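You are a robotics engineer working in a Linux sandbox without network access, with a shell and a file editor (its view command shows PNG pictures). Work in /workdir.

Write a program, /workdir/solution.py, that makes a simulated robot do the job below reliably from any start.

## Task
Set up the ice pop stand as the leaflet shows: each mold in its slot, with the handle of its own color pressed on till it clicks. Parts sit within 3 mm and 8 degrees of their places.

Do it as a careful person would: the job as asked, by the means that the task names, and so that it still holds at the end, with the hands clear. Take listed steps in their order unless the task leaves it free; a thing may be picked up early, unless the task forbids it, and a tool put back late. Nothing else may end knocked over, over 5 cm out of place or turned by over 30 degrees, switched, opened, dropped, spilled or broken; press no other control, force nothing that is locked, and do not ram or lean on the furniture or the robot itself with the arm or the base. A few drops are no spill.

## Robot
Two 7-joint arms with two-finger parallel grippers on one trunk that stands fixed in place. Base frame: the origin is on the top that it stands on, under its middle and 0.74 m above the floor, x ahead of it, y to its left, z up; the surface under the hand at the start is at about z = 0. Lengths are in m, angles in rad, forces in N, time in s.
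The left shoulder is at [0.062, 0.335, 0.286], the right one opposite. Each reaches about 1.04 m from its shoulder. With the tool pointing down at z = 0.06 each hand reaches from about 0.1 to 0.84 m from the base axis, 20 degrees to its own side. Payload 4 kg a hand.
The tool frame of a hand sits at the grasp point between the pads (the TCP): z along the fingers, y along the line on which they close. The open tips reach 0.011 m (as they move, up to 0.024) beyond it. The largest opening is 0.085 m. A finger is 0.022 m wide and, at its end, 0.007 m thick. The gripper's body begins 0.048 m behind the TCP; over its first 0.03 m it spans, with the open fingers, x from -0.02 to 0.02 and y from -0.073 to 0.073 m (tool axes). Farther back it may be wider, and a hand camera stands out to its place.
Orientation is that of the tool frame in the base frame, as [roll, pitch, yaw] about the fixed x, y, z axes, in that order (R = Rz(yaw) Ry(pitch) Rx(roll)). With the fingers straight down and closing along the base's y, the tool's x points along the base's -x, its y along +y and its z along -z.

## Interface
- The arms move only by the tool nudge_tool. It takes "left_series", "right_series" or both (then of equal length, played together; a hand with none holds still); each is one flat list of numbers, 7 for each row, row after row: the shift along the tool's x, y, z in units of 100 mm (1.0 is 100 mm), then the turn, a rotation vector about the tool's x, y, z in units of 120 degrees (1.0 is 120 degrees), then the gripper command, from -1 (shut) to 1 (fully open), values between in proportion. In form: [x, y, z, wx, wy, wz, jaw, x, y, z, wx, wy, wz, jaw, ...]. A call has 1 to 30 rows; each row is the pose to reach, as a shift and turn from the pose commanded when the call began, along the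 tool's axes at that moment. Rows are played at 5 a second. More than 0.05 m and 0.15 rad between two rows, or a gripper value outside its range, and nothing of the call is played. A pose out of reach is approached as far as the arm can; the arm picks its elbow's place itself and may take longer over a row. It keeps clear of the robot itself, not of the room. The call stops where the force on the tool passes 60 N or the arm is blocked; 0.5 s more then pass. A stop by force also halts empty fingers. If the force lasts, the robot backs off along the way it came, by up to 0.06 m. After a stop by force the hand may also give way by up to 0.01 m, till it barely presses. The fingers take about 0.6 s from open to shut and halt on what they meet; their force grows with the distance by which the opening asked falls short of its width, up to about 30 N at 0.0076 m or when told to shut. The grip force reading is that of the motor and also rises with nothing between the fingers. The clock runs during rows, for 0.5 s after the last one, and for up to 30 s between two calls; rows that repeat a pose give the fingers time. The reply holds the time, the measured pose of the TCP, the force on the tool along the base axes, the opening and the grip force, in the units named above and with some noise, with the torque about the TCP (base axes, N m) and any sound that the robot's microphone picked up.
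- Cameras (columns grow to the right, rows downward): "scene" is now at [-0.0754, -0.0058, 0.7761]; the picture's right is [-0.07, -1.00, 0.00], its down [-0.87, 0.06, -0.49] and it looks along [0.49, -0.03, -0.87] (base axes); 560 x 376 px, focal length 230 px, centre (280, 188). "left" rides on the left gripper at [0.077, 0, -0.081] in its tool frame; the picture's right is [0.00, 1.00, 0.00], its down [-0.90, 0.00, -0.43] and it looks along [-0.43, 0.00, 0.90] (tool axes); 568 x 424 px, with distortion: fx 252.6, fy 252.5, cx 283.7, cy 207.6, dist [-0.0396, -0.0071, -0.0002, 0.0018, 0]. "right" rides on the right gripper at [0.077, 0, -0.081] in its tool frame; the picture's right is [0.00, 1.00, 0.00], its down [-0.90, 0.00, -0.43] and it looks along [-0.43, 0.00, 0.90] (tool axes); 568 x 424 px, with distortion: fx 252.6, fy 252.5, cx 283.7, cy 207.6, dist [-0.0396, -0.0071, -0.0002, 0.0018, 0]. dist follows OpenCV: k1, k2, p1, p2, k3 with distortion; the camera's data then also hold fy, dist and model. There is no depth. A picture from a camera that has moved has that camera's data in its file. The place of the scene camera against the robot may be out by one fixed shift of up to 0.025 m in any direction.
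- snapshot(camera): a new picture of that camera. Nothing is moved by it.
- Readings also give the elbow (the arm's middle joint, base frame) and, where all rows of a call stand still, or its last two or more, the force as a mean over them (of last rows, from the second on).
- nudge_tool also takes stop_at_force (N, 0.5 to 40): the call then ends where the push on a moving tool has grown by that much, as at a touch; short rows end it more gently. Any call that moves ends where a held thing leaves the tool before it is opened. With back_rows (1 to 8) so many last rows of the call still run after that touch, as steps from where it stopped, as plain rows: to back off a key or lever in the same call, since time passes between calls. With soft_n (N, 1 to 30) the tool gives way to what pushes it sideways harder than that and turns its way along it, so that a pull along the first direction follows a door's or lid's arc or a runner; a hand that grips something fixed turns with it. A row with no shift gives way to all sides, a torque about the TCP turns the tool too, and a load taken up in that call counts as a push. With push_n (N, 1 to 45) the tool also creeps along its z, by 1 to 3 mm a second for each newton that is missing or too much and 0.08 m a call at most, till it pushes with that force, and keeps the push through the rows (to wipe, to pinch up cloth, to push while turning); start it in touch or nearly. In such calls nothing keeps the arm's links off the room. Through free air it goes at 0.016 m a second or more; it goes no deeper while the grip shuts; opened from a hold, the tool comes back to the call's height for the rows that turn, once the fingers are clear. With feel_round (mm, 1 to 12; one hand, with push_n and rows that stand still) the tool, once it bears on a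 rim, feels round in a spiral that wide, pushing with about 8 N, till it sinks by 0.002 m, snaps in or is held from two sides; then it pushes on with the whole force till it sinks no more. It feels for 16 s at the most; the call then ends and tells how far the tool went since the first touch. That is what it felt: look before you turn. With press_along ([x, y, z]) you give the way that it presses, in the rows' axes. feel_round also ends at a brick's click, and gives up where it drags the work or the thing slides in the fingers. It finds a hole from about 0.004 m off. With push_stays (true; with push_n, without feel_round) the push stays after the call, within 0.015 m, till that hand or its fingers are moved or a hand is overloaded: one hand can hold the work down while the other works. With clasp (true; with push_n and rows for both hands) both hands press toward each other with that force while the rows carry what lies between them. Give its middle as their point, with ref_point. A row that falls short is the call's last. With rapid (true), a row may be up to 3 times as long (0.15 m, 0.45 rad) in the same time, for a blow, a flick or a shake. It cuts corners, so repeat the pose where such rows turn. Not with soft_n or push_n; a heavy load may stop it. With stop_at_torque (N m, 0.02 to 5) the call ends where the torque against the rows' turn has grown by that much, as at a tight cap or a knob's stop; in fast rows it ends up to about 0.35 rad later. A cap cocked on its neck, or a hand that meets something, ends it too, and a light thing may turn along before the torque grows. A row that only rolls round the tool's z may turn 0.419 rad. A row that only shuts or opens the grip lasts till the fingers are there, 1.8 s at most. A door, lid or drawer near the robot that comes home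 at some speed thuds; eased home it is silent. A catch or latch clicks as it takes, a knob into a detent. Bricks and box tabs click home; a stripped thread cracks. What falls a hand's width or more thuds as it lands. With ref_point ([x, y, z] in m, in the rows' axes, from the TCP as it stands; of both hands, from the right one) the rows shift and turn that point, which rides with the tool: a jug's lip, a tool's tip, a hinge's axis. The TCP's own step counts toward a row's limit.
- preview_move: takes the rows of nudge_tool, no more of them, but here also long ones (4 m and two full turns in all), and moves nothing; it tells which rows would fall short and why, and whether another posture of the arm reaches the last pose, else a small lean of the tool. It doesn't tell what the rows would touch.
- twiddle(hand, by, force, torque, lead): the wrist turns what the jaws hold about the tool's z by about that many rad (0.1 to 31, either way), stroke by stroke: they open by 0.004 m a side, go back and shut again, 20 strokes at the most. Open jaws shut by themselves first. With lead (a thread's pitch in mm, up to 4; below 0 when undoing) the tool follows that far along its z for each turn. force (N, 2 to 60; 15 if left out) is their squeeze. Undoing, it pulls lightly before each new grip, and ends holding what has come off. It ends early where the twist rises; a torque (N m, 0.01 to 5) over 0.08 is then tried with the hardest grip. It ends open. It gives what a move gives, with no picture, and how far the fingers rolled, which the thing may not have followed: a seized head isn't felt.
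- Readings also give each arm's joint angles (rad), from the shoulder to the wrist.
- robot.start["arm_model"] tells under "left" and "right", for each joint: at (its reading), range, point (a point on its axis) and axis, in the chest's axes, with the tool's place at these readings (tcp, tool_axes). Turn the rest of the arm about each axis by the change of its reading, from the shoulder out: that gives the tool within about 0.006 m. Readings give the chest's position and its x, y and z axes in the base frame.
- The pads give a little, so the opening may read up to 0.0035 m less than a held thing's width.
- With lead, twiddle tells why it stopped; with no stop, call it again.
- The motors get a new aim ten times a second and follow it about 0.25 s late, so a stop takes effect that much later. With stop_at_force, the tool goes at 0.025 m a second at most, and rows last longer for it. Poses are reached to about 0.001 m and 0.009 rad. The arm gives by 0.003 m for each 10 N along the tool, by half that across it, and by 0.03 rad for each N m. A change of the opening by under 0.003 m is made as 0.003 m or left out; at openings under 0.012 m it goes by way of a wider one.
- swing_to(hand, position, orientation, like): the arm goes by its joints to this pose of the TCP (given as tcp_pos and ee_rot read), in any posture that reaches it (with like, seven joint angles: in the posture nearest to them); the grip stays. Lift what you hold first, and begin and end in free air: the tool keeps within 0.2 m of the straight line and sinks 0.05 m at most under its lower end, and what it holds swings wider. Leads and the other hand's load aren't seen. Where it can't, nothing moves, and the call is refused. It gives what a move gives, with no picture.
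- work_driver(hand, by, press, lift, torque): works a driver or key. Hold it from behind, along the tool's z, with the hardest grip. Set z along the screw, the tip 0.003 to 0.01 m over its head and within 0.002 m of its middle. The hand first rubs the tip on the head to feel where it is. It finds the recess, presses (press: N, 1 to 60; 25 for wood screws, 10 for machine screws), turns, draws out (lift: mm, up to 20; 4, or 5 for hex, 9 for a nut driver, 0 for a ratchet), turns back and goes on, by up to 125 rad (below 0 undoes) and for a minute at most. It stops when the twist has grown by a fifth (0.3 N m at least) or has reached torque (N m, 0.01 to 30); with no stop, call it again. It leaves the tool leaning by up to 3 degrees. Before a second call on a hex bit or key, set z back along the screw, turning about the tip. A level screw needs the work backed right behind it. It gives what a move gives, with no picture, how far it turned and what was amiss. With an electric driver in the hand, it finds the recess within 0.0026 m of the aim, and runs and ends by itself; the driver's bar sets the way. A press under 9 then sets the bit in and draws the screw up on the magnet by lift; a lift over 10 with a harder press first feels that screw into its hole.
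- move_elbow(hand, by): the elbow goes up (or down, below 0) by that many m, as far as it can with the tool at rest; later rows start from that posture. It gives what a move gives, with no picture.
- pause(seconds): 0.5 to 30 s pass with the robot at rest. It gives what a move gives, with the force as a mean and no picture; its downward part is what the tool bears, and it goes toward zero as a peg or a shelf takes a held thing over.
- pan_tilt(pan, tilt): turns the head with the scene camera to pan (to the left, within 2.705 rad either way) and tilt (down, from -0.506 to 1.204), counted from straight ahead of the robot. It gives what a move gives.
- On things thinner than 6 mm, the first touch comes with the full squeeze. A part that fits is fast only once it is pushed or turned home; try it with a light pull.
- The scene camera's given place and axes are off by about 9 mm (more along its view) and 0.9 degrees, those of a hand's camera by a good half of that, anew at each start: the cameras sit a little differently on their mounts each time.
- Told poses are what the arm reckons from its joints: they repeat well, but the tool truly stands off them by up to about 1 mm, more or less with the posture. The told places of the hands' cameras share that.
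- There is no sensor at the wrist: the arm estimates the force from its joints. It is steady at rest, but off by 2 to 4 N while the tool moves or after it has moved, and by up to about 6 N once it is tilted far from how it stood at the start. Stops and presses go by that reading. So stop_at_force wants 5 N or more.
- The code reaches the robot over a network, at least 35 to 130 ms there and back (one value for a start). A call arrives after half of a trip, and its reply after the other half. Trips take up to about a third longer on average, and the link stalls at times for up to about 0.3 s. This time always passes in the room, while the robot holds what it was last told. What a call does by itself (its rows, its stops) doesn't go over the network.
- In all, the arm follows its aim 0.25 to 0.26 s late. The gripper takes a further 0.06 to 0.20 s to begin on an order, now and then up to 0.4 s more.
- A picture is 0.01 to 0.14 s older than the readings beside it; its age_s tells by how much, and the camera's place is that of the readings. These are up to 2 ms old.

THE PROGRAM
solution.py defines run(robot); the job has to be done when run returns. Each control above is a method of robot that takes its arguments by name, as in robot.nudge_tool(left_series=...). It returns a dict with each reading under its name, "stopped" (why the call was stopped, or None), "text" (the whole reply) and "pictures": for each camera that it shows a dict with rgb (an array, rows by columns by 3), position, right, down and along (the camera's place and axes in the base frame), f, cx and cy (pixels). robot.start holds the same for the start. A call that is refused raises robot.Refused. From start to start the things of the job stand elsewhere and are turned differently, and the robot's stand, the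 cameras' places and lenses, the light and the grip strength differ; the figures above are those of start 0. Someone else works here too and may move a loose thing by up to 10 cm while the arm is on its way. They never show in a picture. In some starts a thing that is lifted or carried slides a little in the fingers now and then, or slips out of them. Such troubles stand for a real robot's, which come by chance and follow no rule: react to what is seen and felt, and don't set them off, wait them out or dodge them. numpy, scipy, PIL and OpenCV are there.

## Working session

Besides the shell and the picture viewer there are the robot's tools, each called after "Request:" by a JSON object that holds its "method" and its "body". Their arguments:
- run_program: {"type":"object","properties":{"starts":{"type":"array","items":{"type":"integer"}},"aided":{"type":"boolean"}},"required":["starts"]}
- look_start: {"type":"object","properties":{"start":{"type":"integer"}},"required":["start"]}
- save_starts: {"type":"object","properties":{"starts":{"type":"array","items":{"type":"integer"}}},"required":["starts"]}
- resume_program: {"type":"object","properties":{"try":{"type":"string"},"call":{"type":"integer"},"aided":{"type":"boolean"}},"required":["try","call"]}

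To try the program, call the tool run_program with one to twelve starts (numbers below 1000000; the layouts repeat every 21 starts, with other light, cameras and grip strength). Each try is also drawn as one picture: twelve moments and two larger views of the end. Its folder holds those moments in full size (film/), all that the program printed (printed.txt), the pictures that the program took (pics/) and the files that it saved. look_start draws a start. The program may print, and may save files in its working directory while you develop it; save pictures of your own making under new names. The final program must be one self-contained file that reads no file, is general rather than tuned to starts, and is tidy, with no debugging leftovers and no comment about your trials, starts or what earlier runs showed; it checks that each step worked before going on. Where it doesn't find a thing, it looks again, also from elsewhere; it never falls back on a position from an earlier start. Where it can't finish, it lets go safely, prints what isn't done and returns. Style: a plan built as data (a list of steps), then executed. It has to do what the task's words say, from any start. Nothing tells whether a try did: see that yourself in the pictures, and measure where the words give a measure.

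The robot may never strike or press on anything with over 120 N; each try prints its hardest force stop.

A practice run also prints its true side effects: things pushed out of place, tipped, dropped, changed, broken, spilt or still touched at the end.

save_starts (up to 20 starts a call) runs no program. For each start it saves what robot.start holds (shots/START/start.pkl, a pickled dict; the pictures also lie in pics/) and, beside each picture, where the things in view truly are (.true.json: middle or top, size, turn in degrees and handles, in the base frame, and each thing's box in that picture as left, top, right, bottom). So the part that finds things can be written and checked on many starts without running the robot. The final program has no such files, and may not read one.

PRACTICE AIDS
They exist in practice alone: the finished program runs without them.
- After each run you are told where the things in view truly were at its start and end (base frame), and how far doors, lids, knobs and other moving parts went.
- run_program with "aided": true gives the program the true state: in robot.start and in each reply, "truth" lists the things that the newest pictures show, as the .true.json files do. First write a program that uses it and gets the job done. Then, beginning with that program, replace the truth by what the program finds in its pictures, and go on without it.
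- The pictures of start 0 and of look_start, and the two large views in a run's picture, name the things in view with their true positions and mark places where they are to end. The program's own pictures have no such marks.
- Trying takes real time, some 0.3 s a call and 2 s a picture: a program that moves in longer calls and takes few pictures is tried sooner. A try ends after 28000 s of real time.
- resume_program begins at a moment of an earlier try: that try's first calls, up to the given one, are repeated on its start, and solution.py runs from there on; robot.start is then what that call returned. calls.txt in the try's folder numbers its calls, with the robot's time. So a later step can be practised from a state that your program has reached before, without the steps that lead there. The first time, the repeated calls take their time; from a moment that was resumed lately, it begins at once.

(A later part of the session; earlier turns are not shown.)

```bash
cd /workdir && ls && ls runs | tail -20 && wc -l src/*.py && cat t20.py
```

```text
__pycache__
build.sh
cal0.py
core.py
core_v4.py
data.py
dev.py
devtail.py
ds
ds.py
e1.py
ed.py
ev_new.pkl
ev_new.txt
ev_old.pkl
ev_old.txt
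exp_gentle.py
fix0.pkl
geo2.py
handgeo.py
kin_check.py
lib0.py
mkdev.sh
mkds.py
o46.txt
o51.txt
off.py
pics
px.pkl
px2.pkl
px3.pkl
px4.pkl
replay.py
route_016_start0_0.pkl
route_016_start0_1.pkl
route_016_start0_2.pkl
route_016_start0_3.pkl
route_016_start17_0.pkl
route_016_start5_0.pkl
route_016_start5_1.pkl
runs
shape0.py
sheet.py
shots
slide.pkl
solution.py
src
src_v1
src_v2
src_v3
src_v4
start0
t1.py
t10.py
t11.py
t12.py
t13.py
t2.py
t20.py
t21.py
t22.py
t23.py
t24.py
t25.py
t26.py
t27.py
t28.py
t29.py
t3.py
t30.py
t31.py
t32.py
t33.py
t34.py
t35.py
t36.py
t37.py
t38.py
t39.py
t4.py
t40.py
t41.py
t42.py
t43.py
t44.py
t45.py
t46.py
t47.py
t48.py
t49.py
t5.py
t50.py
t51.py
t52.py
t53.py
t54.py
t55.py
t6.py
t7.py
t8.py
t9.py
truths.pkl
v
vis0.py
wh.pkl
016_start16
016_start17
016_start18
016_start19
016_start3
016_start5
016_start7
016_start8
017_start0
017_start14
017_start16
017_start20
017_start22
017_start23
017_start25
017_start27
017_start30
017_start31
017_start32
017_start33
    12 src/_head.py
    91 src/a_math.py
   103 src/b_shapes.py
    65 src/c_kin.py
   255 src/d_arm.py
   166 src/e_view.py
    58 src/f_stand.py
    79 src/g_fixtures.py
    43 src/h_colour.py
    53 src/h_kinds.py
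   169 src/i_parts.py
    78 src/j_bench.py
    72 src/k_crew.py
   202 src/l_planner.py
   458 src/m_job.py
  1904 total
import pickle,sys,numpy as np
np.set_printoptions(precision=3,suppress=True,linewidth=200)
def it(path):
    with open(path,'rb') as f:
        while True:
            try: yield pickle.load(f)
            except (EOFError,pickle.UnpicklingError): return
if __name__=='__main__':
    run=sys.argv[1]; rng=[tuple(map(int,a.split('-'))) for a in sys.argv[2:]]
    n=-1
    for name,a,r,t in it(f'runs/{run}/calls.pkl'):
        if isinstance(r,dict): n+=1
        if n>max(b for _,b in rng): break
        if not any(lo<=n<=hi for lo,hi in rng): continue
        if not isinstance(r,dict): print(n,'REFUSED',name,a.get('hand'),r[:250]); continue
        hand=a.get('hand') or a.get('camera') or ('left' if 'left_series' in a else 'right')
        s=f"{n} {r.get('clock')} {name} {hand} rows={len(a.get(hand+'_series',[]))//7}"
        for h in ('left','right'):
            if h+'_tcp_pos' in r: s+=f" | {np.array(r[h+'_tcp_pos'])} g={r[h+'_finger_gap']*1000:.1f}"
        print(s, str(r.get('stopped'))[:90], r.get('heard') or '')
```

```bash
cd /workdir && cat src/m_job.py
```

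```text
# ---------------------------------------------------------------- keeping track of things

def note(*a): pass


class Scout:
    """Finds the things on the table, and keeps what is known of them up to date."""

    def __init__(self, crew):
        self.crew, self.bench = crew, crew.bench
        self.first_sight, self.readings = None, []

    def find_table(self):
        crew, bench = self.crew, self.bench
        view = crew.snapshot(crew.head)
        stand, sure = Stand.match(view, (0.33, 0), (0.16, 0.32))
        table, also = match_table(view)
        if sure < 0.7 or also < 0.3:
            crew.link.call("pan_tilt", pan=RANDOM.uniform(-0.15, 0.15), tilt=1.1)
            for arm in crew.arms:
                arm.slide(shift(np.clip(arm.chain.shoulder[1] - arm.pose[1, 3], -0.1, 0.1) * Y) @ arm.pose)
            raise Trouble("the stand or the table is not in the picture")
        bench.stand, bench.table, self.first_sight = stand, table, stand
        crew.head.white = Stand.white([view], stand)

    def calibrate(self, name):
        """Learns where a hand's camera truly sits; the first such look also corrects the head's camera."""
        crew, bench, arm = self.crew, self.bench, getattr(self.crew, name)
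        middle = bench.stand[:3, 3] + Stand.TOP * Z
        views = crew.looks(arm, middle, 0.22, 3, size=0.08, twist=-3)
        views += crew.looks(arm, middle, 0.22, 2, views, size=0.08, twist=3)
        stand, agreement = Stand.calibrate(views, middle[:2])
        note("calibrated", name, difference(np.eye(4), arm.camera.fix) * U, place_of(stand) * [1e3, 1e3, 1], agreement, arm.camera.white * 100)
        if agreement.min() < 0.55:
            raise Trouble("the views of the stand do not agree")
        if bench.stand is self.first_sight:
            error = stand[:3, 3] - bench.stand[:3, 3]
            bench.table, crew.head.fix = shift(error) @ bench.table, shift(error @ told_pose(crew.link.robot.start["pictures"]["scene"])[:3, :3])
        bench.stand = stand

    def read_leaflet(self):
        """Reads which colour goes in which slot, with one hand's camera after the other."""
        crew, bench = self.crew, self.bench
        arm = crew.arms[1 - len(self.readings) % 2]
        panel = bench.table[:3, 3] + [0.17, -0.1, 0.07]
        self.readings.append(crew.look(arm, panel, 0.3, self.readings[-2:-1], along=unit(X - 0.7 * Z)))
        pose, colours, sure = Leaflet.read(self.readings[-1], bench.table[:2, 3] + [0.25, 0])
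        note("leaflet", place_of(pose) * [1e3, 1e3, 1], colours, sure)
        if sure < (0.5 if len(self.readings) < 3 else 0.3):
            raise Trouble("the leaflet cannot be read")
        bench.leaflet = pose
        for part in bench.parts:
            part.slot = colours.index(part.colour)

    def survey(self):
        """Finds the trays beside the stand, and all parts."""
        crew, bench = self.crew, self.bench
        trays, all_views = [], []
        for arm, side in ((crew.right, -1), (crew.left, 1)):
            middle = bench.table[:3, 3] + [-0.02, side * 0.29, 0.03]
            views = crew.looks(arm, middle, 0.3, 3, size=0.1)
            tray, sure = match_tray(views, middle[:2])
            note("tray", place_of(tray) * [1e3, 1e3, 1], sure)
            if sure < 0.3:
                raise Trouble("a tray is not to be seen")
            trays.append(tray)
            all_views += views
            bench.trays = [tray_solids(True).at(T) for T in trays]
            self.recognise(views)
        bench.leaflet = Leaflet.align(bench.leaflet, self.readings[-1:] + all_views, bench.things())
        self.find_lost(all_views)
        handles = [part.pose[:3, 3] for part in bench.parts if part.kind is HANDLE]
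        with_posts = min(trays, key=lambda T: sum(np.linalg.norm(T[:3, 3] - spot) for spot in handles))
        bench.trays = [tray_solids(T is with_posts).at(T) for T in trays]

    def recognise(self, views, support=0.6):
        """Searches the views for the lost parts, the handles first."""
        bench = self.bench
        for part in bench.lost()[::-1]:
            fit = part.search(views, bench.things(part), bench.on_table, bench.seat(part))
            note("search", part.name, fit.pose[:3, 3] * 1000, fit.pose[:3, 2], round(fit.support, 2), fit.hits)
            if fit.support > support and (fit.hits >= 20).sum() >= 2 and bench.on_table(fit.pose[None, :3, 3])[0]:
                bench.settle(part, fit.pose)

    def find_lost(self, views=()):
        """Looks for lost parts: where their colour shows, where they were last seen, and all over the table."""
        crew, bench = self.crew, self.bench
        sweep = carry(bench.table, np.r_[grid([-0.42, -0.21, 0, 0.21, 0.42], [-0.2, 0.08], [0]), grid([-0.38, 0.38], [0.26], [0])])
        leads = [(0.2, part, part.last_seen) for part in bench.lost() if part.last_seen is not None]
        leads += [(2 + np.linalg.norm(spot - (spot if part.last_seen is None else part.last_seen)), part, spot)
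                  for part in bench.lost() for spot in sweep]
        visits = []

        def cost(option):
            (price, part, spot), arm = option
            again = sum(2.5 if arm is other else 0.6 for seen, other in visits if np.linalg.norm((spot - seen)[:2]) < 0.06)
            return price + again + 0.7 * crew.nearest(spot).index(arm) + (arm.camera.white.min() > 0.99)

        while bench.lost():
            if len(visits) > 36:
                raise Impasse(f"nowhere to be seen: {', '.join(part.name for part in bench.lost())}")
            for view in [*views, crew.snapshot(crew.head)]:
                leads += [(1.5 * abs(np.log10(area / 0.002)), part, spot) for part in bench.lost() for spot, area in part.glimpses(view)
                          if bench.on_table(spot[None])[0] and not bench.walls().hide(view.eye, spot[None])[0]]
            (price, _, spot), arm = min(((lead, arm) for lead in leads if lead[1].pose is None for arm in crew.arms), key=cost)
            visits.append((spot, arm))
            note("looking at", spot * 1000, arm.name, round(price, 2), [part.name for part in bench.lost()])
            views = []
            with suppress(Trouble):
                views = crew.looks(arm, np.r_[spot[:2] + RANDOM.normal(size=2) * 0.008, 0.03], 0.25, 3, size=0.07)
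                self.recognise(views, 0.6 - 0.005 * len(visits))

    def check_around(self, target, views):
        """Brings the target and the loose parts near it up to date; raises if one is no longer where it was."""
        gone, middle = [], target.pose
        for part in self.bench.parts:
            if part.holder is None and part.pose is not None and not part.installed and apart(part.pose, middle)[0] < 0.2:
                start, spread = self.bench.expected(part)
                fit = part.fit(start, views, self.bench.things(part), spread)
                note("  around" if part is not target else "  target", part.name, difference(part.pose, fit.pose) * U, round(fit.support, 2), fit.sought)
                if fit.good:
                    part.place = fit.pose
                elif part.alarms < 4 and fit.sought.sum() > 25 if part is target else part.alarms < 2 and fit.refuted:
                    part.alarms += 1
                    part.lose()
                    gone.append(part.name)
        if gone:
            raise Trouble(f"no longer in place: {', '.join(gone)}")

    def check_hold(self, arm, view):
        """Refines how the part lies in the hand; raises if it has shifted, which the hand's own camera cannot gauge."""
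        part, things = arm.load, self.bench.things(arm.load)
        fit = part.fit(arm.measured_hold, [view], things, Part.FAST, holder=arm)
        slid = part.fit(arm.measured_hold, [view], things, Part.SLID, (16, 10, 5, 3, 2), arm)
        note("  hold", part.name, difference(arm.measured_hold, fit.pose) * U, fit.hits, slid.hits, fit.sought, round(apart(fit.pose, slid.pose)[0] * 1000, 1), round(arm.gap * 1000, 1))
        if fit.good:
            arm.hold = fit.pose
        hits, sought = fit.hits[0], fit.sought[0]
        if (hits < (0.5 - 0.12 * arm.reviews) * sought - 4
                or (slid.hits[0] - hits > (1 + arm.reviews) * (3 + 0.05 * sought) and apart(fit.pose, slid.pose)[0] > 0.002)):
            raise Trouble(f"the {part.name} may have slid in the fingers")

    def measure_hold(self, arm, views):
        """Measures how the part lies in the hand from both hands' cameras; raises if they show something else."""
        part = arm.load
        fit = part.fit_held(views, self.bench.things(part))
        note("  measured", part.name, difference(arm.hold, fit.pose) * U, round(fit.support, 2), fit.sought, round(arm.gap * 1000, 1))
        if fit.support > 0.45:
            arm.hold = arm.measured_hold = fit.pose
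        elif fit.sought.sum() > 30 and (fit.support < 0.25 or apart(arm.hold, fit.pose)[0] > 0.003):
            raise Trouble(f"the {part.name} cannot be made out in the hand")

    def check_stand(self, views):
        """Measures where the stand is; raises if it has been moved."""
        bench = self.bench

        def fit_from(T, spread, reaches):
            blockers = Solids.join(part.solids().at(T @ inv(bench.stand)) if part.installed else part.solids() for part in bench.parts)
            return Fit(T, views, partial(Stand.edges, blockers=blockers), spread, reaches)

        fit = fit_from(bench.stand, FLAT / 10, (6, 3, 2))
        note("  stand", difference(bench.stand, fit.pose) * U, round(fit.support, 2), fit.sought)
        if fit.support > 0.5:
            bench.move_stand(fit.pose)
        elif fit.sought.sum() > 40:
            patches = [(part.colour, carry(inv(bench.stand) @ part.pose, np.outer([0.02, 0.04], Z))) for part in bench.parts if part.installed]
            fit = fit_from(Stand.match(views[-1], bench.stand[:2, 3], (0.13, 0.13), patches)[0], FLAT, (12, 8, 5, 3, 2))
            if fit.support > 0.5:
                bench.move_stand(fit.pose)
            raise Trouble("the stand is not where it was")

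    def check_seated(self, part, views):
        """Raises if the views show that the part is not in its seat."""
        bench = self.bench
        fit = part.fit(bench.seat(part), views, bench.things(part), Part.KNOWN)
        if (fit.hits > 20).sum() > 1:
            fit = part.fit(bench.seat(part), views, bench.things(part), 2 * Part.KNOWN)
        note("  seated", part.name, difference(bench.seat(part), fit.pose) * U, round(fit.support, 2), fit.sought)
        bench.settle(part, fit.pose if fit.good and fit.hits.sum() > 25 else bench.seat(part))
        if not part.installed or (fit.support < 0.3 and fit.sought.sum() > 30 and part.alarms < 4):
            part.alarms += 1
            part.lose()
            raise Trouble(f"the {part.name} is not in its seat")


# ---------------------------------------------------------------- the job

class Job:
    """The steps of the job, and the handling of parts that they are made of."""

    TOUCH, PRESSES = 8, (22, 30, 38)
    CALLS_PER_STEP = 900

    def __init__(self, robot):
        self.bench = Bench()
        self.crew = Crew(robot, self.bench)
        self.scout, self.planner = Scout(self.crew), Planner(self.crew)

    def back_out(self):
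        """Takes the hands back up the way they came."""
        for arm in self.crew.arms:
            if arm.load is None and arm.jaw == -1:
                arm.release()
            while arm.way_back:
                arm.slide(arm.way_back.pop())

    def grip(self, arm, part, grasp, floor=Solids.boxes()):
        """The last stretch to a grasp, by touch; checks that the fingers have shut on the expected width."""
        kind = part.kind
        target, width = part.pose @ kind.grasps[grasp], kind.widths[grasp]
        hold = target @ kind.holds[grasp]
        target = shift(max(1.5 * MM - hand_room(target[None], width[None], kind.openings[[grasp]], floor, ())[0], 0) * Z) @ target
        part.doubt(grasp)
        arm.slide(target @ NEAR)
        arm.way_back.append(arm.pose)
        arm.slide(target, 0.005, stop_at_force=self.TOUCH)
        note("  down", str(self.crew.link.reading["stopped"])[:18], difference(target, arm.pose) * U)
        if apart(arm.pose, target)[0] < 0.004:
            for aim in sorted({max(width - kind.bite, 0), 0}, reverse=True):
                arm.set_gap(aim)
                note("  shut", round(arm.gap * 1000, 1), round(width * 1000, 1), arm.read("grasp_force"), arm.read("ft_force"))
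                if max(aim + 2 * MM * (aim > 0), width - 0.005, MM) < arm.gap < width + 0.004:
                    arm.take(part, inv(arm.pose) @ hold)
                    arm.way_back = []
                    return
            arm.set_gap(kind.openings[grasp])
        if part.holder is None:
            part.lose()
        raise Trouble(f"the fingers did not get hold of the {part.name}")

    def pick_up(self, part, pick):
        crew, kind, arm = self.crew, part.kind, pick.arm
        note("pick", part.name, arm.name, round(pick.cost, 1), "width", round(kind.widths[pick.grasp] * 1000), round(kind.openings[pick.grasp] * 1000), "at", kind.grasps[pick.grasp][:3, 3] * 1000, "tool z", (part.pose @ kind.grasps[pick.grasp])[:3, 2], part.pose[:3, 3] * 1000)
        part.picks[arm] += 1
        arm.set_gap(kind.openings[pick.grasp])
        crew.move(arm, pick.postures[0], pick.postures[::2])
        arm.way_back = [arm.pose]
        views = [crew.snapshot(arm.camera)]
        self.scout.check_around(part, views)
        arm.slide(part.pose @ kind.grasps[pick.grasp] @ NEAR)
        self.scout.check_around(part, views + [crew.snapshot(arm.camera)])
        self.grip(arm, part, pick.grasp, self.bench.ground())
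        arm.way_back = [shift(lift) @ arm.pose for lift in pick.lifts[::-1]]
        arm.slide(arm.way_back[-1], 0.008)
        arm.slide(arm.way_back[0])
        arm.way_back = []
        self.scout.check_hold(arm, crew.snapshot(arm.camera))

    def hand_over(self, giver, grasp, goal, path):
        crew, part, taker = self.crew, giver.load, giver.other
        note("hand over at", giver.chain.forward(goal)[2][:3, 3] * 1000, giver.chain.forward(goal)[2][:3, 2], taker.chain.forward(path[-1])[2][:3, 2], part.kind.costs[grasp])

        def look():
            self.scout.measure_hold(giver, [crew.snapshot(giver.camera), crew.snapshot(taker.camera)])
            if (grasp not in self.planner.takeovers(part, giver.hold, giver.gap)[0]
                    or taker.trace(taker.q, part.pose @ part.kind.grasps[grasp], self.bench.airspace()) is None):
                raise Trouble(f"the {part.name} has slid in the fingers")

        crew.move(giver, goal)
        taker.set_gap(part.kind.openings[grasp] + 0.005)
        crew.move(taker, path[0])
        taker.way_back = [taker.pose]
        look()
        taker.slide(part.pose @ part.kind.grasps[grasp] @ NEAR @ shift(-0.005 * Z))
        look()
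        self.grip(taker, part, grasp)
        giver.way_back = [giver.pose @ shift(-0.07 * Z)]
        giver.release()
        self.back_out()
        self.scout.measure_hold(taker, [crew.snapshot(giver.camera), crew.snapshot(taker.camera)])

    def lay_aside(self, arm):
        """Puts the held part down on a free piece of the table."""
        part, path = arm.load, self.planner.resting_place(arm)
        if path is None:
            raise Trouble(f"there is no room to put the {part.name} down")
        note("lay aside", part.name, arm.chain.forward(path[-1])[2][:3, 3] * 1000)
        self.crew.move(arm, path[0], path[::2])
        arm.way_back = [arm.pose]
        arm.slide(arm.chain.forward(path[-1])[2], 0.005, stop_at_force=self.TOUCH)
        arm.release()
        part.lose()
        part.doubts[:] = 0
        arm.way_back.append(arm.pose @ NEAR)
        self.back_out()

    def put_in(self, arm, path):
        """Lowers the held part into its seat, correcting by sight on the way; a handle is pressed till it clicks."""
        crew, bench, scout, part = self.crew, self.bench, self.scout, arm.load

        def aim(height):
            return shift(height * Z) @ bench.seat(part, part.pose) @ inv(arm.hold)

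        def height():
            return (part.pose - bench.seat(part))[2, 3]

        def correct():
            view = crew.snapshot(arm.camera)
            scout.check_hold(arm, view)
            scout.check_stand([view])
            if not self.planner.fits_in(part, aim(0)[None], arm.gap)[0] or arm.trace(arm.q, aim(0), self.planner.world(arm), 0) is None:
                raise Trouble(f"the {part.name} has slid in the fingers")
            arm.slide(aim(height()))
            return view

        crew.move(arm, path[0], path[::2])
        arm.way_back = [arm.pose]
        view = correct()
        if part.kind is HANDLE:
            scout.check_seated(part.twin, [view])
        arm.way_back.append(arm.pose)
        clicks = crew.link.clicks
        for pause in part.kind.pauses:
            if arm.slide(aim(pause), 0.005, stop_at_force=self.TOUCH):
                raise Trouble(f"the {part.name} met something")
            correct()
        arm.slide(aim(-0.005), 0.005, stop_at_force=self.TOUCH)
        note("  seat", str(crew.link.reading["stopped"])[:18], difference(bench.seat(part, part.pose), part.pose) * U, arm.read("ft_force"))
        if height() > 0.0055 + 0.0015 * arm.reviews:
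            raise Trouble(f"the {part.name} does not go in")
        if part.kind is HANDLE:
            for force in self.PRESSES:
                if crew.link.clicks == clicks:
                    arm.slide(shift(-0.03 * Z) @ arm.pose, 0.002, stop_at_force=force)
                    note("  press", force, str(crew.link.reading["stopped"])[:18], difference(bench.seat(part, part.pose), part.pose) * U, arm.read("ft_force"), crew.link.clicks - clicks)
            if crew.link.clicks == clicks:
                raise Trouble(f"the {part.name} did not click")
            part.clicked = True
        arm.release()
        arm.way_back = [shift((arm.way_back[-1] - arm.pose)[2, 3] * Z) @ arm.pose]
        self.back_out()
        scout.check_seated(part, [crew.snapshot(arm.camera)])

    def examine(self, arm):
        """A second opinion, from the other hand's camera, on how a part is held; if that fails it is put down."""
        crew, part = self.crew, arm.load
        arm.reviews += 1
        try:
            views = [*crew.looks(arm.other, part.pose[:3, 3], 0.22, 2, size=0.02), crew.snapshot(arm.camera)]
            self.scout.measure_hold(arm, views[::-1])
        except Trouble:
            return self.lay_aside(arm)
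        if arm.reviews > 4:
            self.lay_aside(arm)
        if part.kind is HANDLE and part.twin.installed:
            self.scout.check_seated(part.twin, views)

    def fetch(self, parts):
        """Picks up the first of the parts that is easy to reach; a neighbour that is in the way is laid aside."""
        if len(self.bench.lost()) > 2:
            self.scout.survey()
        self.scout.find_lost()
        picks = []
        for part in parts:
            pick = None if part.pose is None or part.installed else self.planner.pick(part)
            if pick is not None and pick.cost < 12:
                return self.pick_up(part, pick)
            picks.append((np.inf if pick is None else pick.cost, part, pick))
        cost, part, pick = min(picks, key=lambda option: option[0])
        for _, blocked, _ in picks if cost > 20 else ():
            for other in self.bench.neighbours(blocked):
                freed = self.planner.pick(blocked, other)
                away = self.planner.pick(other) if freed is not None and freed.cost < cost - 8 else None
                if away is not None:
                    self.pick_up(other, away)
                    return self.lay_aside(away.arm)
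        if pick is not None:
            return self.pick_up(part, pick)
        if not all(part.installed for part in parts):
            for part in parts:
                part.lose()
            raise Trouble("no part of this step can be picked up")

    def deliver(self, arm):
        """Takes the held part one stage on: into its seat, else to the other hand, else back to the table."""
        path = self.planner.way_in(arm, arm.load, arm.hold, arm.gap)
        if path is not None:
            return self.put_in(arm, path)
        meeting = self.planner.meeting(arm)
        return self.lay_aside(arm) if meeting is None else self.hand_over(arm, *meeting)

    def fill(self, kind, slots):
        """Installs the parts of one kind in these slots; a handle's mold comes first if it is missing."""
        parts = [part for slot in slots for part in self.bench.parts if part.kind is kind and part.slot == slot]
        for arm in self.crew.arms:
            if arm.load is not None:
                self.examine(arm)
        for _ in range(8 * len(parts)):
            waiting = [part for part in parts if not part.installed]
            waiting = [part.twin for part in waiting if kind is HANDLE and not part.twin.installed] or waiting
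            arm = next((arm for arm in self.crew.arms if arm.load is not None), None)
            if not waiting:
                return
            if arm is None:
                self.fetch(waiting)
            elif arm.load in waiting:
                self.deliver(arm)
            else:
                self.lay_aside(arm)
        raise Trouble("the parts do not get to their seats")

    def inspect(self, kind):
        """Checks from three sides that all parts of one kind are seated, having made good what was found amiss."""
        self.fill(kind, range(6))
        middle = self.bench.stand[:3, 3] + 0.08 * Z
        views = self.crew.looks(self.crew.arms[RANDOM.integers(2)], middle, 0.25, 3, size=0.08)
        self.scout.check_stand(views)
        for part in self.bench.parts:
            if part.kind is kind:
                self.scout.check_seated(part, views)

    def withdraw(self):
        """Puts down whatever is still held, and takes the hands clear."""
        for arm in self.crew.arms:
            if arm.load is not None:
                self.lay_aside(arm)
        for arm in self.crew.arms if self.bench.table is not None else ():
            self.crew.make_way(arm)

    def attempt(self, title, action, tries):
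        """Carries out one step, and tries again from a safe position after any trouble."""
        limit = self.crew.link.calls + self.CALLS_PER_STEP
        for _ in range(tries):
            try:
                self.back_out()
                action()
                return True
            except (Trouble, Slip, Impasse) as trouble:
                print(f"{title}: {trouble}")
                if isinstance(trouble, Impasse) or self.crew.link.calls > limit:
                    break
        return False


def run(robot):
    job = Job(robot)
    scout, back_row, front_row = job.scout, (2, 1, 0), (5, 4, 3)
    plan = [
        ("find the table and the stand", scout.find_table, 4),
        ("calibrate the left hand's camera", partial(scout.calibrate, "left"), 4),
        ("calibrate the right hand's camera", partial(scout.calibrate, "right"), 4),
        ("read the leaflet", scout.read_leaflet, 6),
        ("find the trays and the parts", scout.survey, 3),
        ("put the back row's molds in", partial(job.fill, MOLD, back_row), 24),
        ("put the front row's molds in", partial(job.fill, MOLD, front_row), 24),
        ("check the molds", partial(job.inspect, MOLD), 12),
        ("press the back row's handles on", partial(job.fill, HANDLE, back_row), 24),
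        ("press the front row's handles on", partial(job.fill, HANDLE, front_row), 24),
        ("check the handles", partial(job.inspect, HANDLE), 12),
    ]
    while plan and job.attempt(*plan[0]):
        plan.pop(0)
    undone = [title for title, _, _ in plan]
    if not job.attempt("take the hands clear", job.withdraw, 4):
        undone.append("take the hands clear")
    if undone:
        print("Not done:", "; ".join(undone))
        print("Not in place:", ", ".join(part.name for part in job.bench.parts if not part.installed) or "nothing")
```

```bash
cd /workdir && cat src/_head.py src/a_math.py src/d_arm.py src/j_bench.py src/k_crew.py
```

```text
"""Sets up the ice pop stand as its leaflet shows."""

from collections import Counter, namedtuple
from contextlib import suppress
from functools import cache, cached_property, partial
from itertools import islice

import cv2
import numpy as np
from scipy import ndimage
from scipy.optimize import linear_sum_assignment
from scipy.spatial.transform import Rotation
# ---------------------------------------------------------------- geometry

MM = 0.001
X, Y, Z = np.eye(3)
RANDOM = np.random.default_rng(0)


class Trouble(Exception):
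    """A step did not work out; it may be tried again after another look."""


class Impasse(Exception):
    """The job cannot be finished."""


class Slip(Exception):
    """A part has left the hand; the step must begin anew."""


class Refusal(Trouble):
    """The robot would not carry out a call."""


def unit(v):
    return v / np.maximum(np.linalg.norm(v, axis=-1, keepdims=True), 1e-12)


def frame(R=np.eye(3), p=(0, 0, 0)):
    """Homogeneous transforms from rotations and positions (both may be batches)."""
    R, p = np.asarray(R, float), np.asarray(p, float)
    T = np.zeros(np.broadcast_shapes(R.shape[:-2], p.shape[:-1]) + (4, 4))
    T[..., :3, :3], T[..., :3, 3], T[..., 3, 3] = R, p, 1
    return T


def shift(p):
    return frame(p=p)


def turn(w):
    """Rotation matrices from rotation vectors."""
    w = np.asarray(w, float)
    return Rotation.from_rotvec(w.reshape(-1, 3)).as_matrix().reshape(w.shape + (3,))


def spin(axis, degrees):
    return frame(turn(np.multiply.outer(np.radians(degrees), axis)))


def rotvec(R):
    R = R[..., :3, :3]
    return Rotation.from_matrix(R.reshape(-1, 3, 3)).as_rotvec().reshape(R.shape[:-1])


def nudged(T, step):
    """T shifted by step[:3] and turned about its own origin by step[3:], in the outer frame."""
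    return frame(turn(step[..., 3:]) @ T[..., :3, :3], T[..., :3, 3] + step[..., :3])


def difference(A, B):
    """The step that takes A to B."""
    w = rotvec(B[..., :3, :3] @ np.swapaxes(A[..., :3, :3], -1, -2))
    return np.concatenate([B[..., :3, 3] - A[..., :3, 3], w], -1)


def apart(A, B):
    """Distance (m) and angle (degrees) between two poses."""
    d = difference(A, B)
    return np.linalg.norm(d[..., :3], axis=-1), np.degrees(np.linalg.norm(d[..., 3:], axis=-1))


def inv(T):
    R = np.swapaxes(T[..., :3, :3], -1, -2)
    return frame(R, -(R @ T[..., :3, 3:])[..., 0])


def carry(T, P):
    """Points P (n, 3) through the transforms T."""
    return P @ np.swapaxes(T[..., :3, :3], -1, -2) + T[..., None, :3, 3]


def grid(*axes):
    return np.stack(np.meshgrid(*axes, indexing="ij"), -1).reshape(-1, len(axes))


def wrap(angle):
    return (angle + np.pi) % (2 * np.pi) - np.pi


FLIP = spin(Z, 180)
DOWN = spin(Y, 180)
# ---------------------------------------------------------------- one arm

class Arm:
    """Collision checks, routes and motions of one arm."""

    # Balls along upper arm, forearm and wrist: (link, share of its length, radius).
    BALLS = np.array([(0, .15, .062), (0, .3, .052), (0, .45, .05), (0, .6, .05), (0, .75, .056), (0, .88, .064),
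                      (0, 1, .068), (1, .17, .062), (1, .34, .052), (1, .5, .046), (1, .67, .044), (1, .84, .052),
                      (1, 1, .056), (2, .15, .052), (2, .3, .044)])
    EFFORT = np.array([1.0, 1.2, 0.7, 0.8, 0.4, 0.5, 0.25])

    def __init__(self, name, link):
        self.name, self.link, self.other = name, link, None
        chest = frame(np.array(link.reading["chest axes"]).T, link.reading["chest position"])
        self.chain = Chain(link.reading["arm_model"][name], chest)
        top = self.chain.shoulder
        self.column = Solids.rod(top * [1, 1, 0], top, 0.048) + Solids.rod(top - 0.05 * Z, top, 0.066)
        self.stump = self.column + Solids.rod(top, top + 0.15 * Z, 0.055)
        self.camera = Camera(name)
        self.mount = inv(self.pose) @ told_pose(link.reading["pictures"][name])
        self.jaw = 2 * self.gap / FULL_GAP - 1
        self.load = self.hold = self.measured_hold = self.width = None
        self.reviews, self.way_back = 0, []

    def read(self, key):
        return np.array(self.link.reading[f"{self.name}_{key}"], float)

    @property
    def q(self):
        return self.read("joint angles")

    @property
    def gap(self):
        return float(np.clip(self.read("finger_gap"), 0, FULL_GAP))

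    @property
    def pose(self):
        return frame(Rotation.from_euler("xyz", self.read("ee_rot")).as_matrix(), self.read("tcp_pos"))

    def body(self, q=None):
        """The whole arm, fingers first, as it stands or in the posture q."""
        points, _, tool = self.chain.forward(self.q if q is None else q)
        shoulder, elbow, wrist = points[1::2]
        tool = self.pose if q is None else tool
        rods = [(shoulder, elbow, 0.055), (elbow, elbow, 0.068), (elbow, wrist, 0.05), (wrist, wrist, 0.056),
                (wrist, wrist + 0.12 * tool[:3, 2], 0.044)]
        return Solids.join([hand_solids(self.gap).at(tool), self.column] + [Solids.rod(*rod) for rod in rods])

    def solids(self, q=None):
        """The arm and what it holds."""
        tool = self.pose if q is None else self.chain.forward(q)[2]
        return self.body(q) if self.load is None else self.body(q) + self.load.kind.solids.at(tool @ self.hold)

    def cargo(self):
        """Points on the hand and on what it holds, in the tool frame."""
        points = hand_points(self.gap, coarse=True)
        return points if self.load is None else np.vstack([points, carry(self.hold, self.load.kind.skin)])

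    def room(self, q, world, cargo):
        """Free space (up to 0.03 m) round the arm and the given tool-frame points in the postures q (n, 7)."""
        points, _, tool = self.chain.forward(q)
        knots = np.concatenate([points[:, 1::2], tool[:, None, :3, 3]], 1)
        link, share, radius = self.BALLS.T
        link = link.astype(int)
        balls = knots[:, link] + share[:, None] * (knots[:, link + 1] - knots[:, link])
        hand = carry(tool, cargo)
        free = [world.distance(balls, 0.1) - radius, self.column.distance(balls[:, 8:], 0.1) - radius[8:],
                (world + self.column).distance(hand)]
        outer, size = np.concatenate([balls[:, 12:], hand], 1), np.r_[radius[12:], np.zeros(len(cargo))]
        along = unit(knots[:, 1] - knots[:, 0])[:, None]
        rel = outer - knots[:, :1]
        rel = rel - along * np.clip((rel * along).sum(2, keepdims=True), 0, self.chain.upper)
        free.append(np.linalg.norm(rel, axis=2) - size - 0.055)
        return np.concatenate(free, 1).min(1)

    def strain(self, q):
        """A cost for postures near joint limits, with a straight wrist or with the elbow far out."""
        slack = np.minimum(q - self.chain.low, self.chain.high - q)
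        return (3 * np.maximum(0.35 - slack, 0).sum(-1) + np.maximum(0.35 - np.abs(q[..., 5]), 0)
                + 0.25 * np.abs(q[..., 2]) + 0.4 * (q[..., 5] < 0))

    def travel(self, q, start=None):
        return np.linalg.norm((q - (self.q if start is None else start)) * self.EFFORT, axis=-1)

    def choices(self, poses, costs, world, need=0.015):
        """Free postures for the poses, cheapest first, each with the index of its pose."""
        index, q = self.chain.postures(poses)
        order = np.argsort(costs[index] + self.strain(q) + 0.5 * self.travel(q))
        cargo = self.cargo()
        for some in np.array_split(order, len(order) // 40 + 1) if len(order) else ():
            for k in some[self.room(q[some], world, cargo) > need]:
                yield index[k], q[k]

    def ways(self, poses, costs, backs, world, need=0.008):
        """For the poses, cheapest first: their index and free postures from the shift `backs` away up to them."""
        for k, q in islice(self.choices(poses, costs, world, need), 150):
            path = self.trace(q, shift(backs[k]) @ poses[k], world, need)
            if path is not None:
                yield k, np.vstack([path[::-1], q])

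    def route(self, goal, world, via=()):
        """Postures that lead to the goal by straight, free lines in joint space, over `via` if that will do.

        A load is carried low and without detours as far as that can be done.
        """
        if self.room(goal[None], world, self.cargo())[0] > 0:
            for leeway in (1, 3, 50) if self.load is not None else (50,):
                path = self.connect(goal, world, leeway * np.array([0.05, 0.05, 0.025]), via)
                if path is not None:
                    return path
        raise Trouble(f"no free route for the {self.name} arm")

    def connect(self, goal, world, leeway, via):
        """A route on which the tool stays within `leeway` of the box between its two ends; None if none is found."""
        start, cargo = self.q, self.cargo()
        ends = np.array([start, goal])
        tight = np.minimum(self.room(ends, world, cargo) - 2 * MM, 0.02)
        low, high = np.sort(self.chain.forward(ends)[2][:, :3, 3], axis=0)

        def free(a, b):
            q = np.linspace(a, b, int(self.travel(b, a) / 0.03) + 2)
            need = np.minimum(np.min([t + 0.04 * self.travel(q, end) for t, end in zip(tight, ends)], 0), 0.02)
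            tcp = self.chain.forward(q)[2][:, :3, 3]
            return (((tcp > low - leeway - Z) & (tcp < high + leeway)).all()
                    and all((self.room(q[k::4], world, cargo) >= need[k::4]).all() for k in (2, 0, 1, 3) if k < len(q)))

        def shortened(path):
            if len(path) < 3:
                return path[1:]
            k = next(k for k in range(len(path) - 1, 0, -1) if k == 1 or free(path[0], path[k]))
            return [path[k]] + shortened(path[k:])

        if all(map(free, [start, *via], [*via, goal])):
            return [*via, goal]
        trees = [[[start]], [[goal]]]
        for k in range(240):
            grow, meet = trees[k % 2], trees[1 - k % 2]
            aim = start + RANDOM.random() * (goal - start) + RANDOM.normal(size=7) * (0.1 + k / 300) - [0, 0.2, 0, 0.2, 0, 0, 0]
            tool = self.chain.forward(aim)[2]
            tool[:3, 3] = np.clip(tool[:3, 3], low - leeway * [0.6, 0.6, 0], high + 0.6 * leeway)
            aim = np.clip(self.chain.follow(aim, tool)[0], self.chain.low + 0.15, self.chain.high - 0.15)
            branch = min(grow, key=lambda b: self.travel(aim, b[-1]))
            if self.room(aim[None], world, cargo)[0] < 0.02 or not free(branch[-1], aim):
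                continue
            grow.append(branch + [aim])
            for mate in sorted(meet, key=lambda b: self.travel(aim, b[-1]))[:2]:
                if free(aim, mate[-1]):
                    return shortened((grow[-1] + mate[::-1])[::1 if k % 2 == 0 else -1])
        return None

    def trace(self, q, T, world, need=0.008, cargo=None):
        """The postures on the tool's straight way from the posture q to T; None unless it is free and within reach."""
        start = self.chain.forward(q)[2]
        step = difference(start, T)
        count = int(np.max(np.abs(step) / [0.025, 0.025, 0.025, 0.15, 0.15, 0.15])) + 1
        path = []
        for k in range(1, count + 1):
            q, reached = self.chain.follow(q, nudged(start, step * k / count), 2)
            if not reached:
                return None
            path.append(q)
        path = np.array(path)
        return path if self.room(path, world, self.cargo() if cargo is None else cargo).min() > need else None

    def go(self, path):
        for q in path:
            self.swing(q)

    def swing(self, q, halvings=4):
        """Swings to the posture: in halves where the tool would stray from the straight line, by rows if refused."""
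        start = self.q
        if self.travel(q) < 0.002:
            return
        line = self.chain.forward(np.linspace(start, q, 13))[2][:, :3, 3]
        bow = np.linalg.norm(line - np.linspace(line[0], line[-1], 13), axis=1).max()
        points, _, T = self.chain.forward(q)
        swung = False
        if bow < 0.12 and line[:, 2].min() > min(line[0, 2], line[-1, 2]) - 0.03:
            with suppress(Refusal):
                stopped = self.command("swing_to", hand=self.name, position=T[:3, 3].tolist(), like=q.tolist(),
                                       orientation=Rotation.from_matrix(T[:3, :3]).as_euler("xyz").tolist())
                swung = True
        if not swung:
            if halvings and self.travel(q) > 0.2:
                self.swing((start + q) / 2, halvings - 1)
                return self.swing(q, halvings - 1)
            stopped = self.slide(T)
        if stopped or apart(self.pose, T)[0] > 0.015 or np.linalg.norm(self.chain.forward(self.q)[0] - points, axis=1).max() > 0.06:
            raise Trouble(f"the {self.name} arm did not arrive")

    def slide(self, T, pace=0.02, **options):
        """Moves the tool straight to T, by `pace` a row; returns why it was stopped, if it was."""
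        start = self.pose
        step = difference(start, T)
        count = int(max(np.linalg.norm(step[:3]) / pace, np.linalg.norm(step[3:]) / 0.1)) + 1
        for shares in np.array_split(np.arange(1, count + 1) / count, count // 30 + 1):
            rows = difference(np.eye(4), inv(self.pose) @ nudged(start, np.outer(shares, step)))
            rows = np.c_[rows / np.repeat([0.1, np.radians(120)], 3), np.full(len(rows), self.jaw)]
            stopped = self.command("nudge_tool", **{f"{self.name}_series": rows.ravel().tolist()}, **options)
            if stopped:
                return stopped
        return None

    def command(self, name, **arguments):
        """A move, after which both hands must still hold what they held; returns why it was stopped, if it was."""
        stopped = self.link.call(name, **arguments)["stopped"]
        for arm in (self, self.other):
            if arm.load is not None and (abs(arm.gap - arm.width) > 0.5 * MM or "left the tool" in str(stopped)):
                arm.squeeze()
        return stopped

    def set_gap(self, gap):
        """Drives the fingers to this opening (0 shuts them with full force)."""
        self.jaw = float(np.clip(2 * gap / FULL_GAP - 1, -1, 1))
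        self.link.call("nudge_tool", **{f"{self.name}_series": [0, 0, 0, 0, 0, 0, self.jaw] * 3})

    def squeeze(self):
        """Shuts the fingers fully on the load, and raises if it is gone."""
        part = self.load
        if self.jaw > -1:
            self.set_gap(0)
        self.width = self.gap
        if self.width < MM:
            part.lose()
            raise Slip(f"the {part.name} slipped out of the hand")

    def take(self, part, hold):
        if part.holder is not None:
            part.holder.load = None
        self.load, self.hold, self.measured_hold, self.width, self.reviews = part, hold, hold, self.gap, 0
        part.holder, part.installed = self, False

    def release(self):
        """Opens the fingers just enough to come clear of what they hold."""
        if self.load is not None:
            part = self.load
            part.place, part.holder, self.load = part.pose, None, None
        self.set_gap(self.gap + 0.012)


class Link:
    """The calls to the robot, its newest readings, and the count of clicks it has heard."""

    def __init__(self, robot):
        self.robot, self.reading, self.calls, self.clicks = robot, dict(robot.start), 0, 0

    def call(self, name, **arguments):
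        self.calls += 1
        try:
            reply = getattr(self.robot, name)(**arguments)
        except self.robot.Refused as why:
            raise Refusal(f"{name} was refused: {why}")
        self.reading.update(reply)
        self.clicks += any(sound in str(reply.get("heard")) for sound in ("snap", "click"))
        return reply
# ---------------------------------------------------------------- what is known of the work place

class Bench:
    """The poses of everything on the table, and the obstacles that follow from them."""

    OVERHEAD = 0.11

    def __init__(self):
        self.table = self.stand = self.leaflet = None
        self.trays = []
        self.parts = [Part(kind, colour) for kind in (MOLD, HANDLE) for colour in COLOURS]
        for part, twin in zip(self.parts, self.parts[6:] + self.parts[:6]):
            part.twin = twin

    def walls(self):
        """The trunk, head, leaflet and room: nothing goes high up, behind the trunk, or past the table's back or right edge."""
        x, y = self.table[:2, 3] / MM
        head = np.array([-0.05, 0, 0.78])
        unread = Solids.boxes((x + 140, x + 370, y - 290, y + 290, 0, 150), (x + 200, x + 310, y - 290, y + 290, 0, 275))
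        return Solids.join([TRUNK, Solids.rod(head, head, 0.11), unread if self.leaflet is None else Leaflet.BODY.at(self.leaflet),
                            Solids.boxes((-900, 1200, -1200, 1200, 840, 1000), (x + 385, 1200, -1200, 1200, -100, 1000),
                                         (-900, 1200, y - 575, -1200, -100, 1000), (-900, 0, -50, 50, -100, 1000))])

    def airspace(self):
        """The obstacles for travelling, which happens above everything that may stand on the table."""
        layer = Solids.boxes((-100, 800, -900, 900, -100, self.OVERHEAD / MM))
        return Solids.join([self.walls(), layer] + [part.solids() for part in self.parts if part.holder is None])

    def ground(self):
        return Solids.join([Solids.boxes((-100, 800, -900, 900, -100, 0))] + [tray[:1] for tray in self.trays])

    def fixtures(self):
        return Solids.join([Stand.BODY.at(self.stand)] + [tray[1:] for tray in self.trays])

    def things(self, *without):
        return Solids.join([self.fixtures()] + [part.solids() for part in self.parts if part not in without])

    def lost(self):
        return [part for part in self.parts if part.pose is None]

    def neighbours(self, part):
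        """The loose parts close to this one, nearest first."""
        loose = [p for p in self.parts if p is not part and p.pose is not None and not p.installed]
        distances = {p: apart(p.pose, part.pose)[0] for p in loose if part.pose is not None}
        return sorted((p for p in distances if distances[p] < 0.13), key=distances.get)

    def on_table(self, P):
        x, y, _ = carry(inv(self.table), P).T
        return (np.abs(x) < 0.57) & (np.abs(y) < 0.4) & (self.walls().distance(P) > 0.004)

    def expected(self, part):
        """The pose in which to look for a loose part, and its spread: what nearly stands upright does so exactly."""
        upright = placed(place_of(part.pose)) @ shift(part.kind.middle)
        upright[2, 3] += 0.01 - self.ground().distance(upright[None, :3, 3] * [1, 1, 0] + 0.01 * Z)[0]
        distance, angle = apart(part.pose, upright)
        return (upright, Part.UPRIGHT) if distance < 0.004 and angle < 6 else (part.pose, Part.KNOWN)

    def move_stand(self, T):
        for part in self.parts:
            if part.installed:
                part.place = T @ inv(self.stand) @ part.place
        self.stand = T

    def seat(self, part, like=None):
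        """Where the part belongs; of its two ways round, the one nearer to the pose `like`."""
        T = self.stand @ shift(Stand.SLOTS[part.slot] + 0.049 * Z)
        if part.kind is HANDLE:
            T = T @ shift(0.037 * Z)
        return T @ FLIP if like is not None and T[:3, 0] @ like[:3, 0] < 0 else T

    def settle(self, part, pose):
        """Takes note of where a part was seen to rest, and of whether that is its seat."""
        distance, angle = apart(pose, self.seat(part, pose))
        if part.kind is MOLD:
            part.installed = distance < 0.0028 and angle < 5
        else:
            part.installed = part.clicked and distance < 0.008 and angle < 12
        part.place = self.seat(part) if part.installed else pose
# ---------------------------------------------------------------- moving and looking

class Crew:
    """The two arms and the cameras: moves that keep clear of everything, and looks at a spot."""

    def __init__(self, robot, bench):
        self.link, self.bench = Link(robot), bench
        self.left, self.right = self.arms = [Arm(name, self.link) for name in ("left", "right")]
        self.left.other, self.right.other = self.right, self.left
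        self.head = Camera("scene")

    def snapshot(self, camera):
        picture = self.link.call("snapshot", camera=camera.name)["pictures"][camera.name]
        robot = Solids.join([TRUNK] * (camera is not self.head) + [arm.body() for arm in self.arms])
        return View(picture, camera, robot, {arm.name: arm.pose for arm in self.arms})

    def nearest(self, spot):
        return sorted(self.arms, key=lambda arm: np.linalg.norm(arm.chain.shoulder - spot))

    def standing(self, arm):
        """What of the other arm cannot be moved out of this arm's way."""
        return arm.other.stump if arm.other.load is None else arm.other.solids()

    def move(self, arm, goal, later=(), keep_free=Solids.boxes()):
        """Swings to a posture, once the idle arm is clear of the way there and of the later postures."""
        world, other = self.bench.airspace(), arm.other
        path = arm.route(goal, world + self.standing(arm))
        if other.load is None:
            way = [q for a, b in zip([arm.q] + path, path) for q in np.linspace(a, b, int(arm.travel(b, a) / 0.15) + 2)[1:]]
            sweep = Solids.join([arm.solids(q) for q in [*way, *later]] + [keep_free])
            if other.room(other.q[None], sweep, other.cargo())[0] < 0.029:
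                self.make_way(other, sweep)
            path = arm.route(goal, world + other.solids(), path[:-1])
        arm.go(path)

    def make_way(self, arm, sweep=Solids.boxes()):
        """Takes an idle arm to a resting place, outside the swept space if there is one."""
        side = np.sign(arm.chain.shoulder[1])
        x, y, z, yaw = grid([0.1, 0.22, 0.34, 0.46], [0.2, 0.32, 0.42, 0.52, 0.62], [0.3, 0.4], np.arange(0, 360, 45)).T
        poses = shift(np.c_[x, side * y, z]) @ spin(Z, yaw) @ DOWN
        world = self.bench.airspace() + arm.other.solids()
        costs = 2 * np.abs(y - 0.45) + 2 * np.abs(x - 0.25)
        for space, need in ((world + sweep, 0.029), (world + sweep, 0.01), (world, 0.02)):
            for _, q in islice(arm.choices(poses, costs, space, need), 3):
                with suppress(Trouble):
                    return arm.go(arm.route(q, world))

    def look(self, arm, target, distance, unlike=(), size=0.05, twist=0.0, along=-Z):
        """A view of the target, about `along` but in a direction (with `twist`, a roll) unlike those of the given views."""
        tilt, around, roll = grid(np.arange(4, 80, 12), np.arange(0, 360, 30), np.arange(0, 360, 30)).T
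        aim = shift(target) @ spin(Z, around) @ spin(Y, tilt) @ spin(Z, roll - around) @ DOWN
        eyes = aim @ shift(-distance * Z) @ spin(X, -8)
        poses = eyes @ inv(arm.mount)
        costs = 2.7 * (1 - aim[:, :3, 2] @ along) + 0.8 * (1 + poses[:, 2, 2])
        for view in unlike:
            angle = np.degrees(np.arccos(np.clip(-aim[:, :3, 2] @ unit(view.eye - target), -1, 1)))
            rolled = np.degrees(np.arccos(np.clip(eyes[:, :3, 0] @ view.pose[:3, 0], -1, 1)))
            costs += 4 * np.maximum(1 - angle / 32, 0) + twist * np.maximum(1 - rolled / 65, 0)
        blockers = self.bench.walls() + arm.column + (arm.other.stump if arm.other.load is None else arm.other.body())
        cloud = target + size * grid([-1, 0, 1], [-1, 0, 1], [0])
        costs += np.repeat([3 * blockers.hide(eye, cloud).mean() for eye in eyes[::12, :3, 3]], 12)
        for k, q in islice(arm.choices(poses, costs, self.bench.airspace() + self.standing(arm)), 4):
            with suppress(Trouble):
                self.move(arm, q, keep_free=Solids.rod(eyes[k, :3, 3], target, size))
                return self.snapshot(arm.camera)
        raise Trouble(f"the {arm.name} hand cannot look at {target.round(2)}")

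    def looks(self, arm, target, distance, count, unlike=(), **options):
        views = []
        for _ in range(count):
            views.append(self.look(arm, target, distance, [*unlike, *views], **options))
        return views
```

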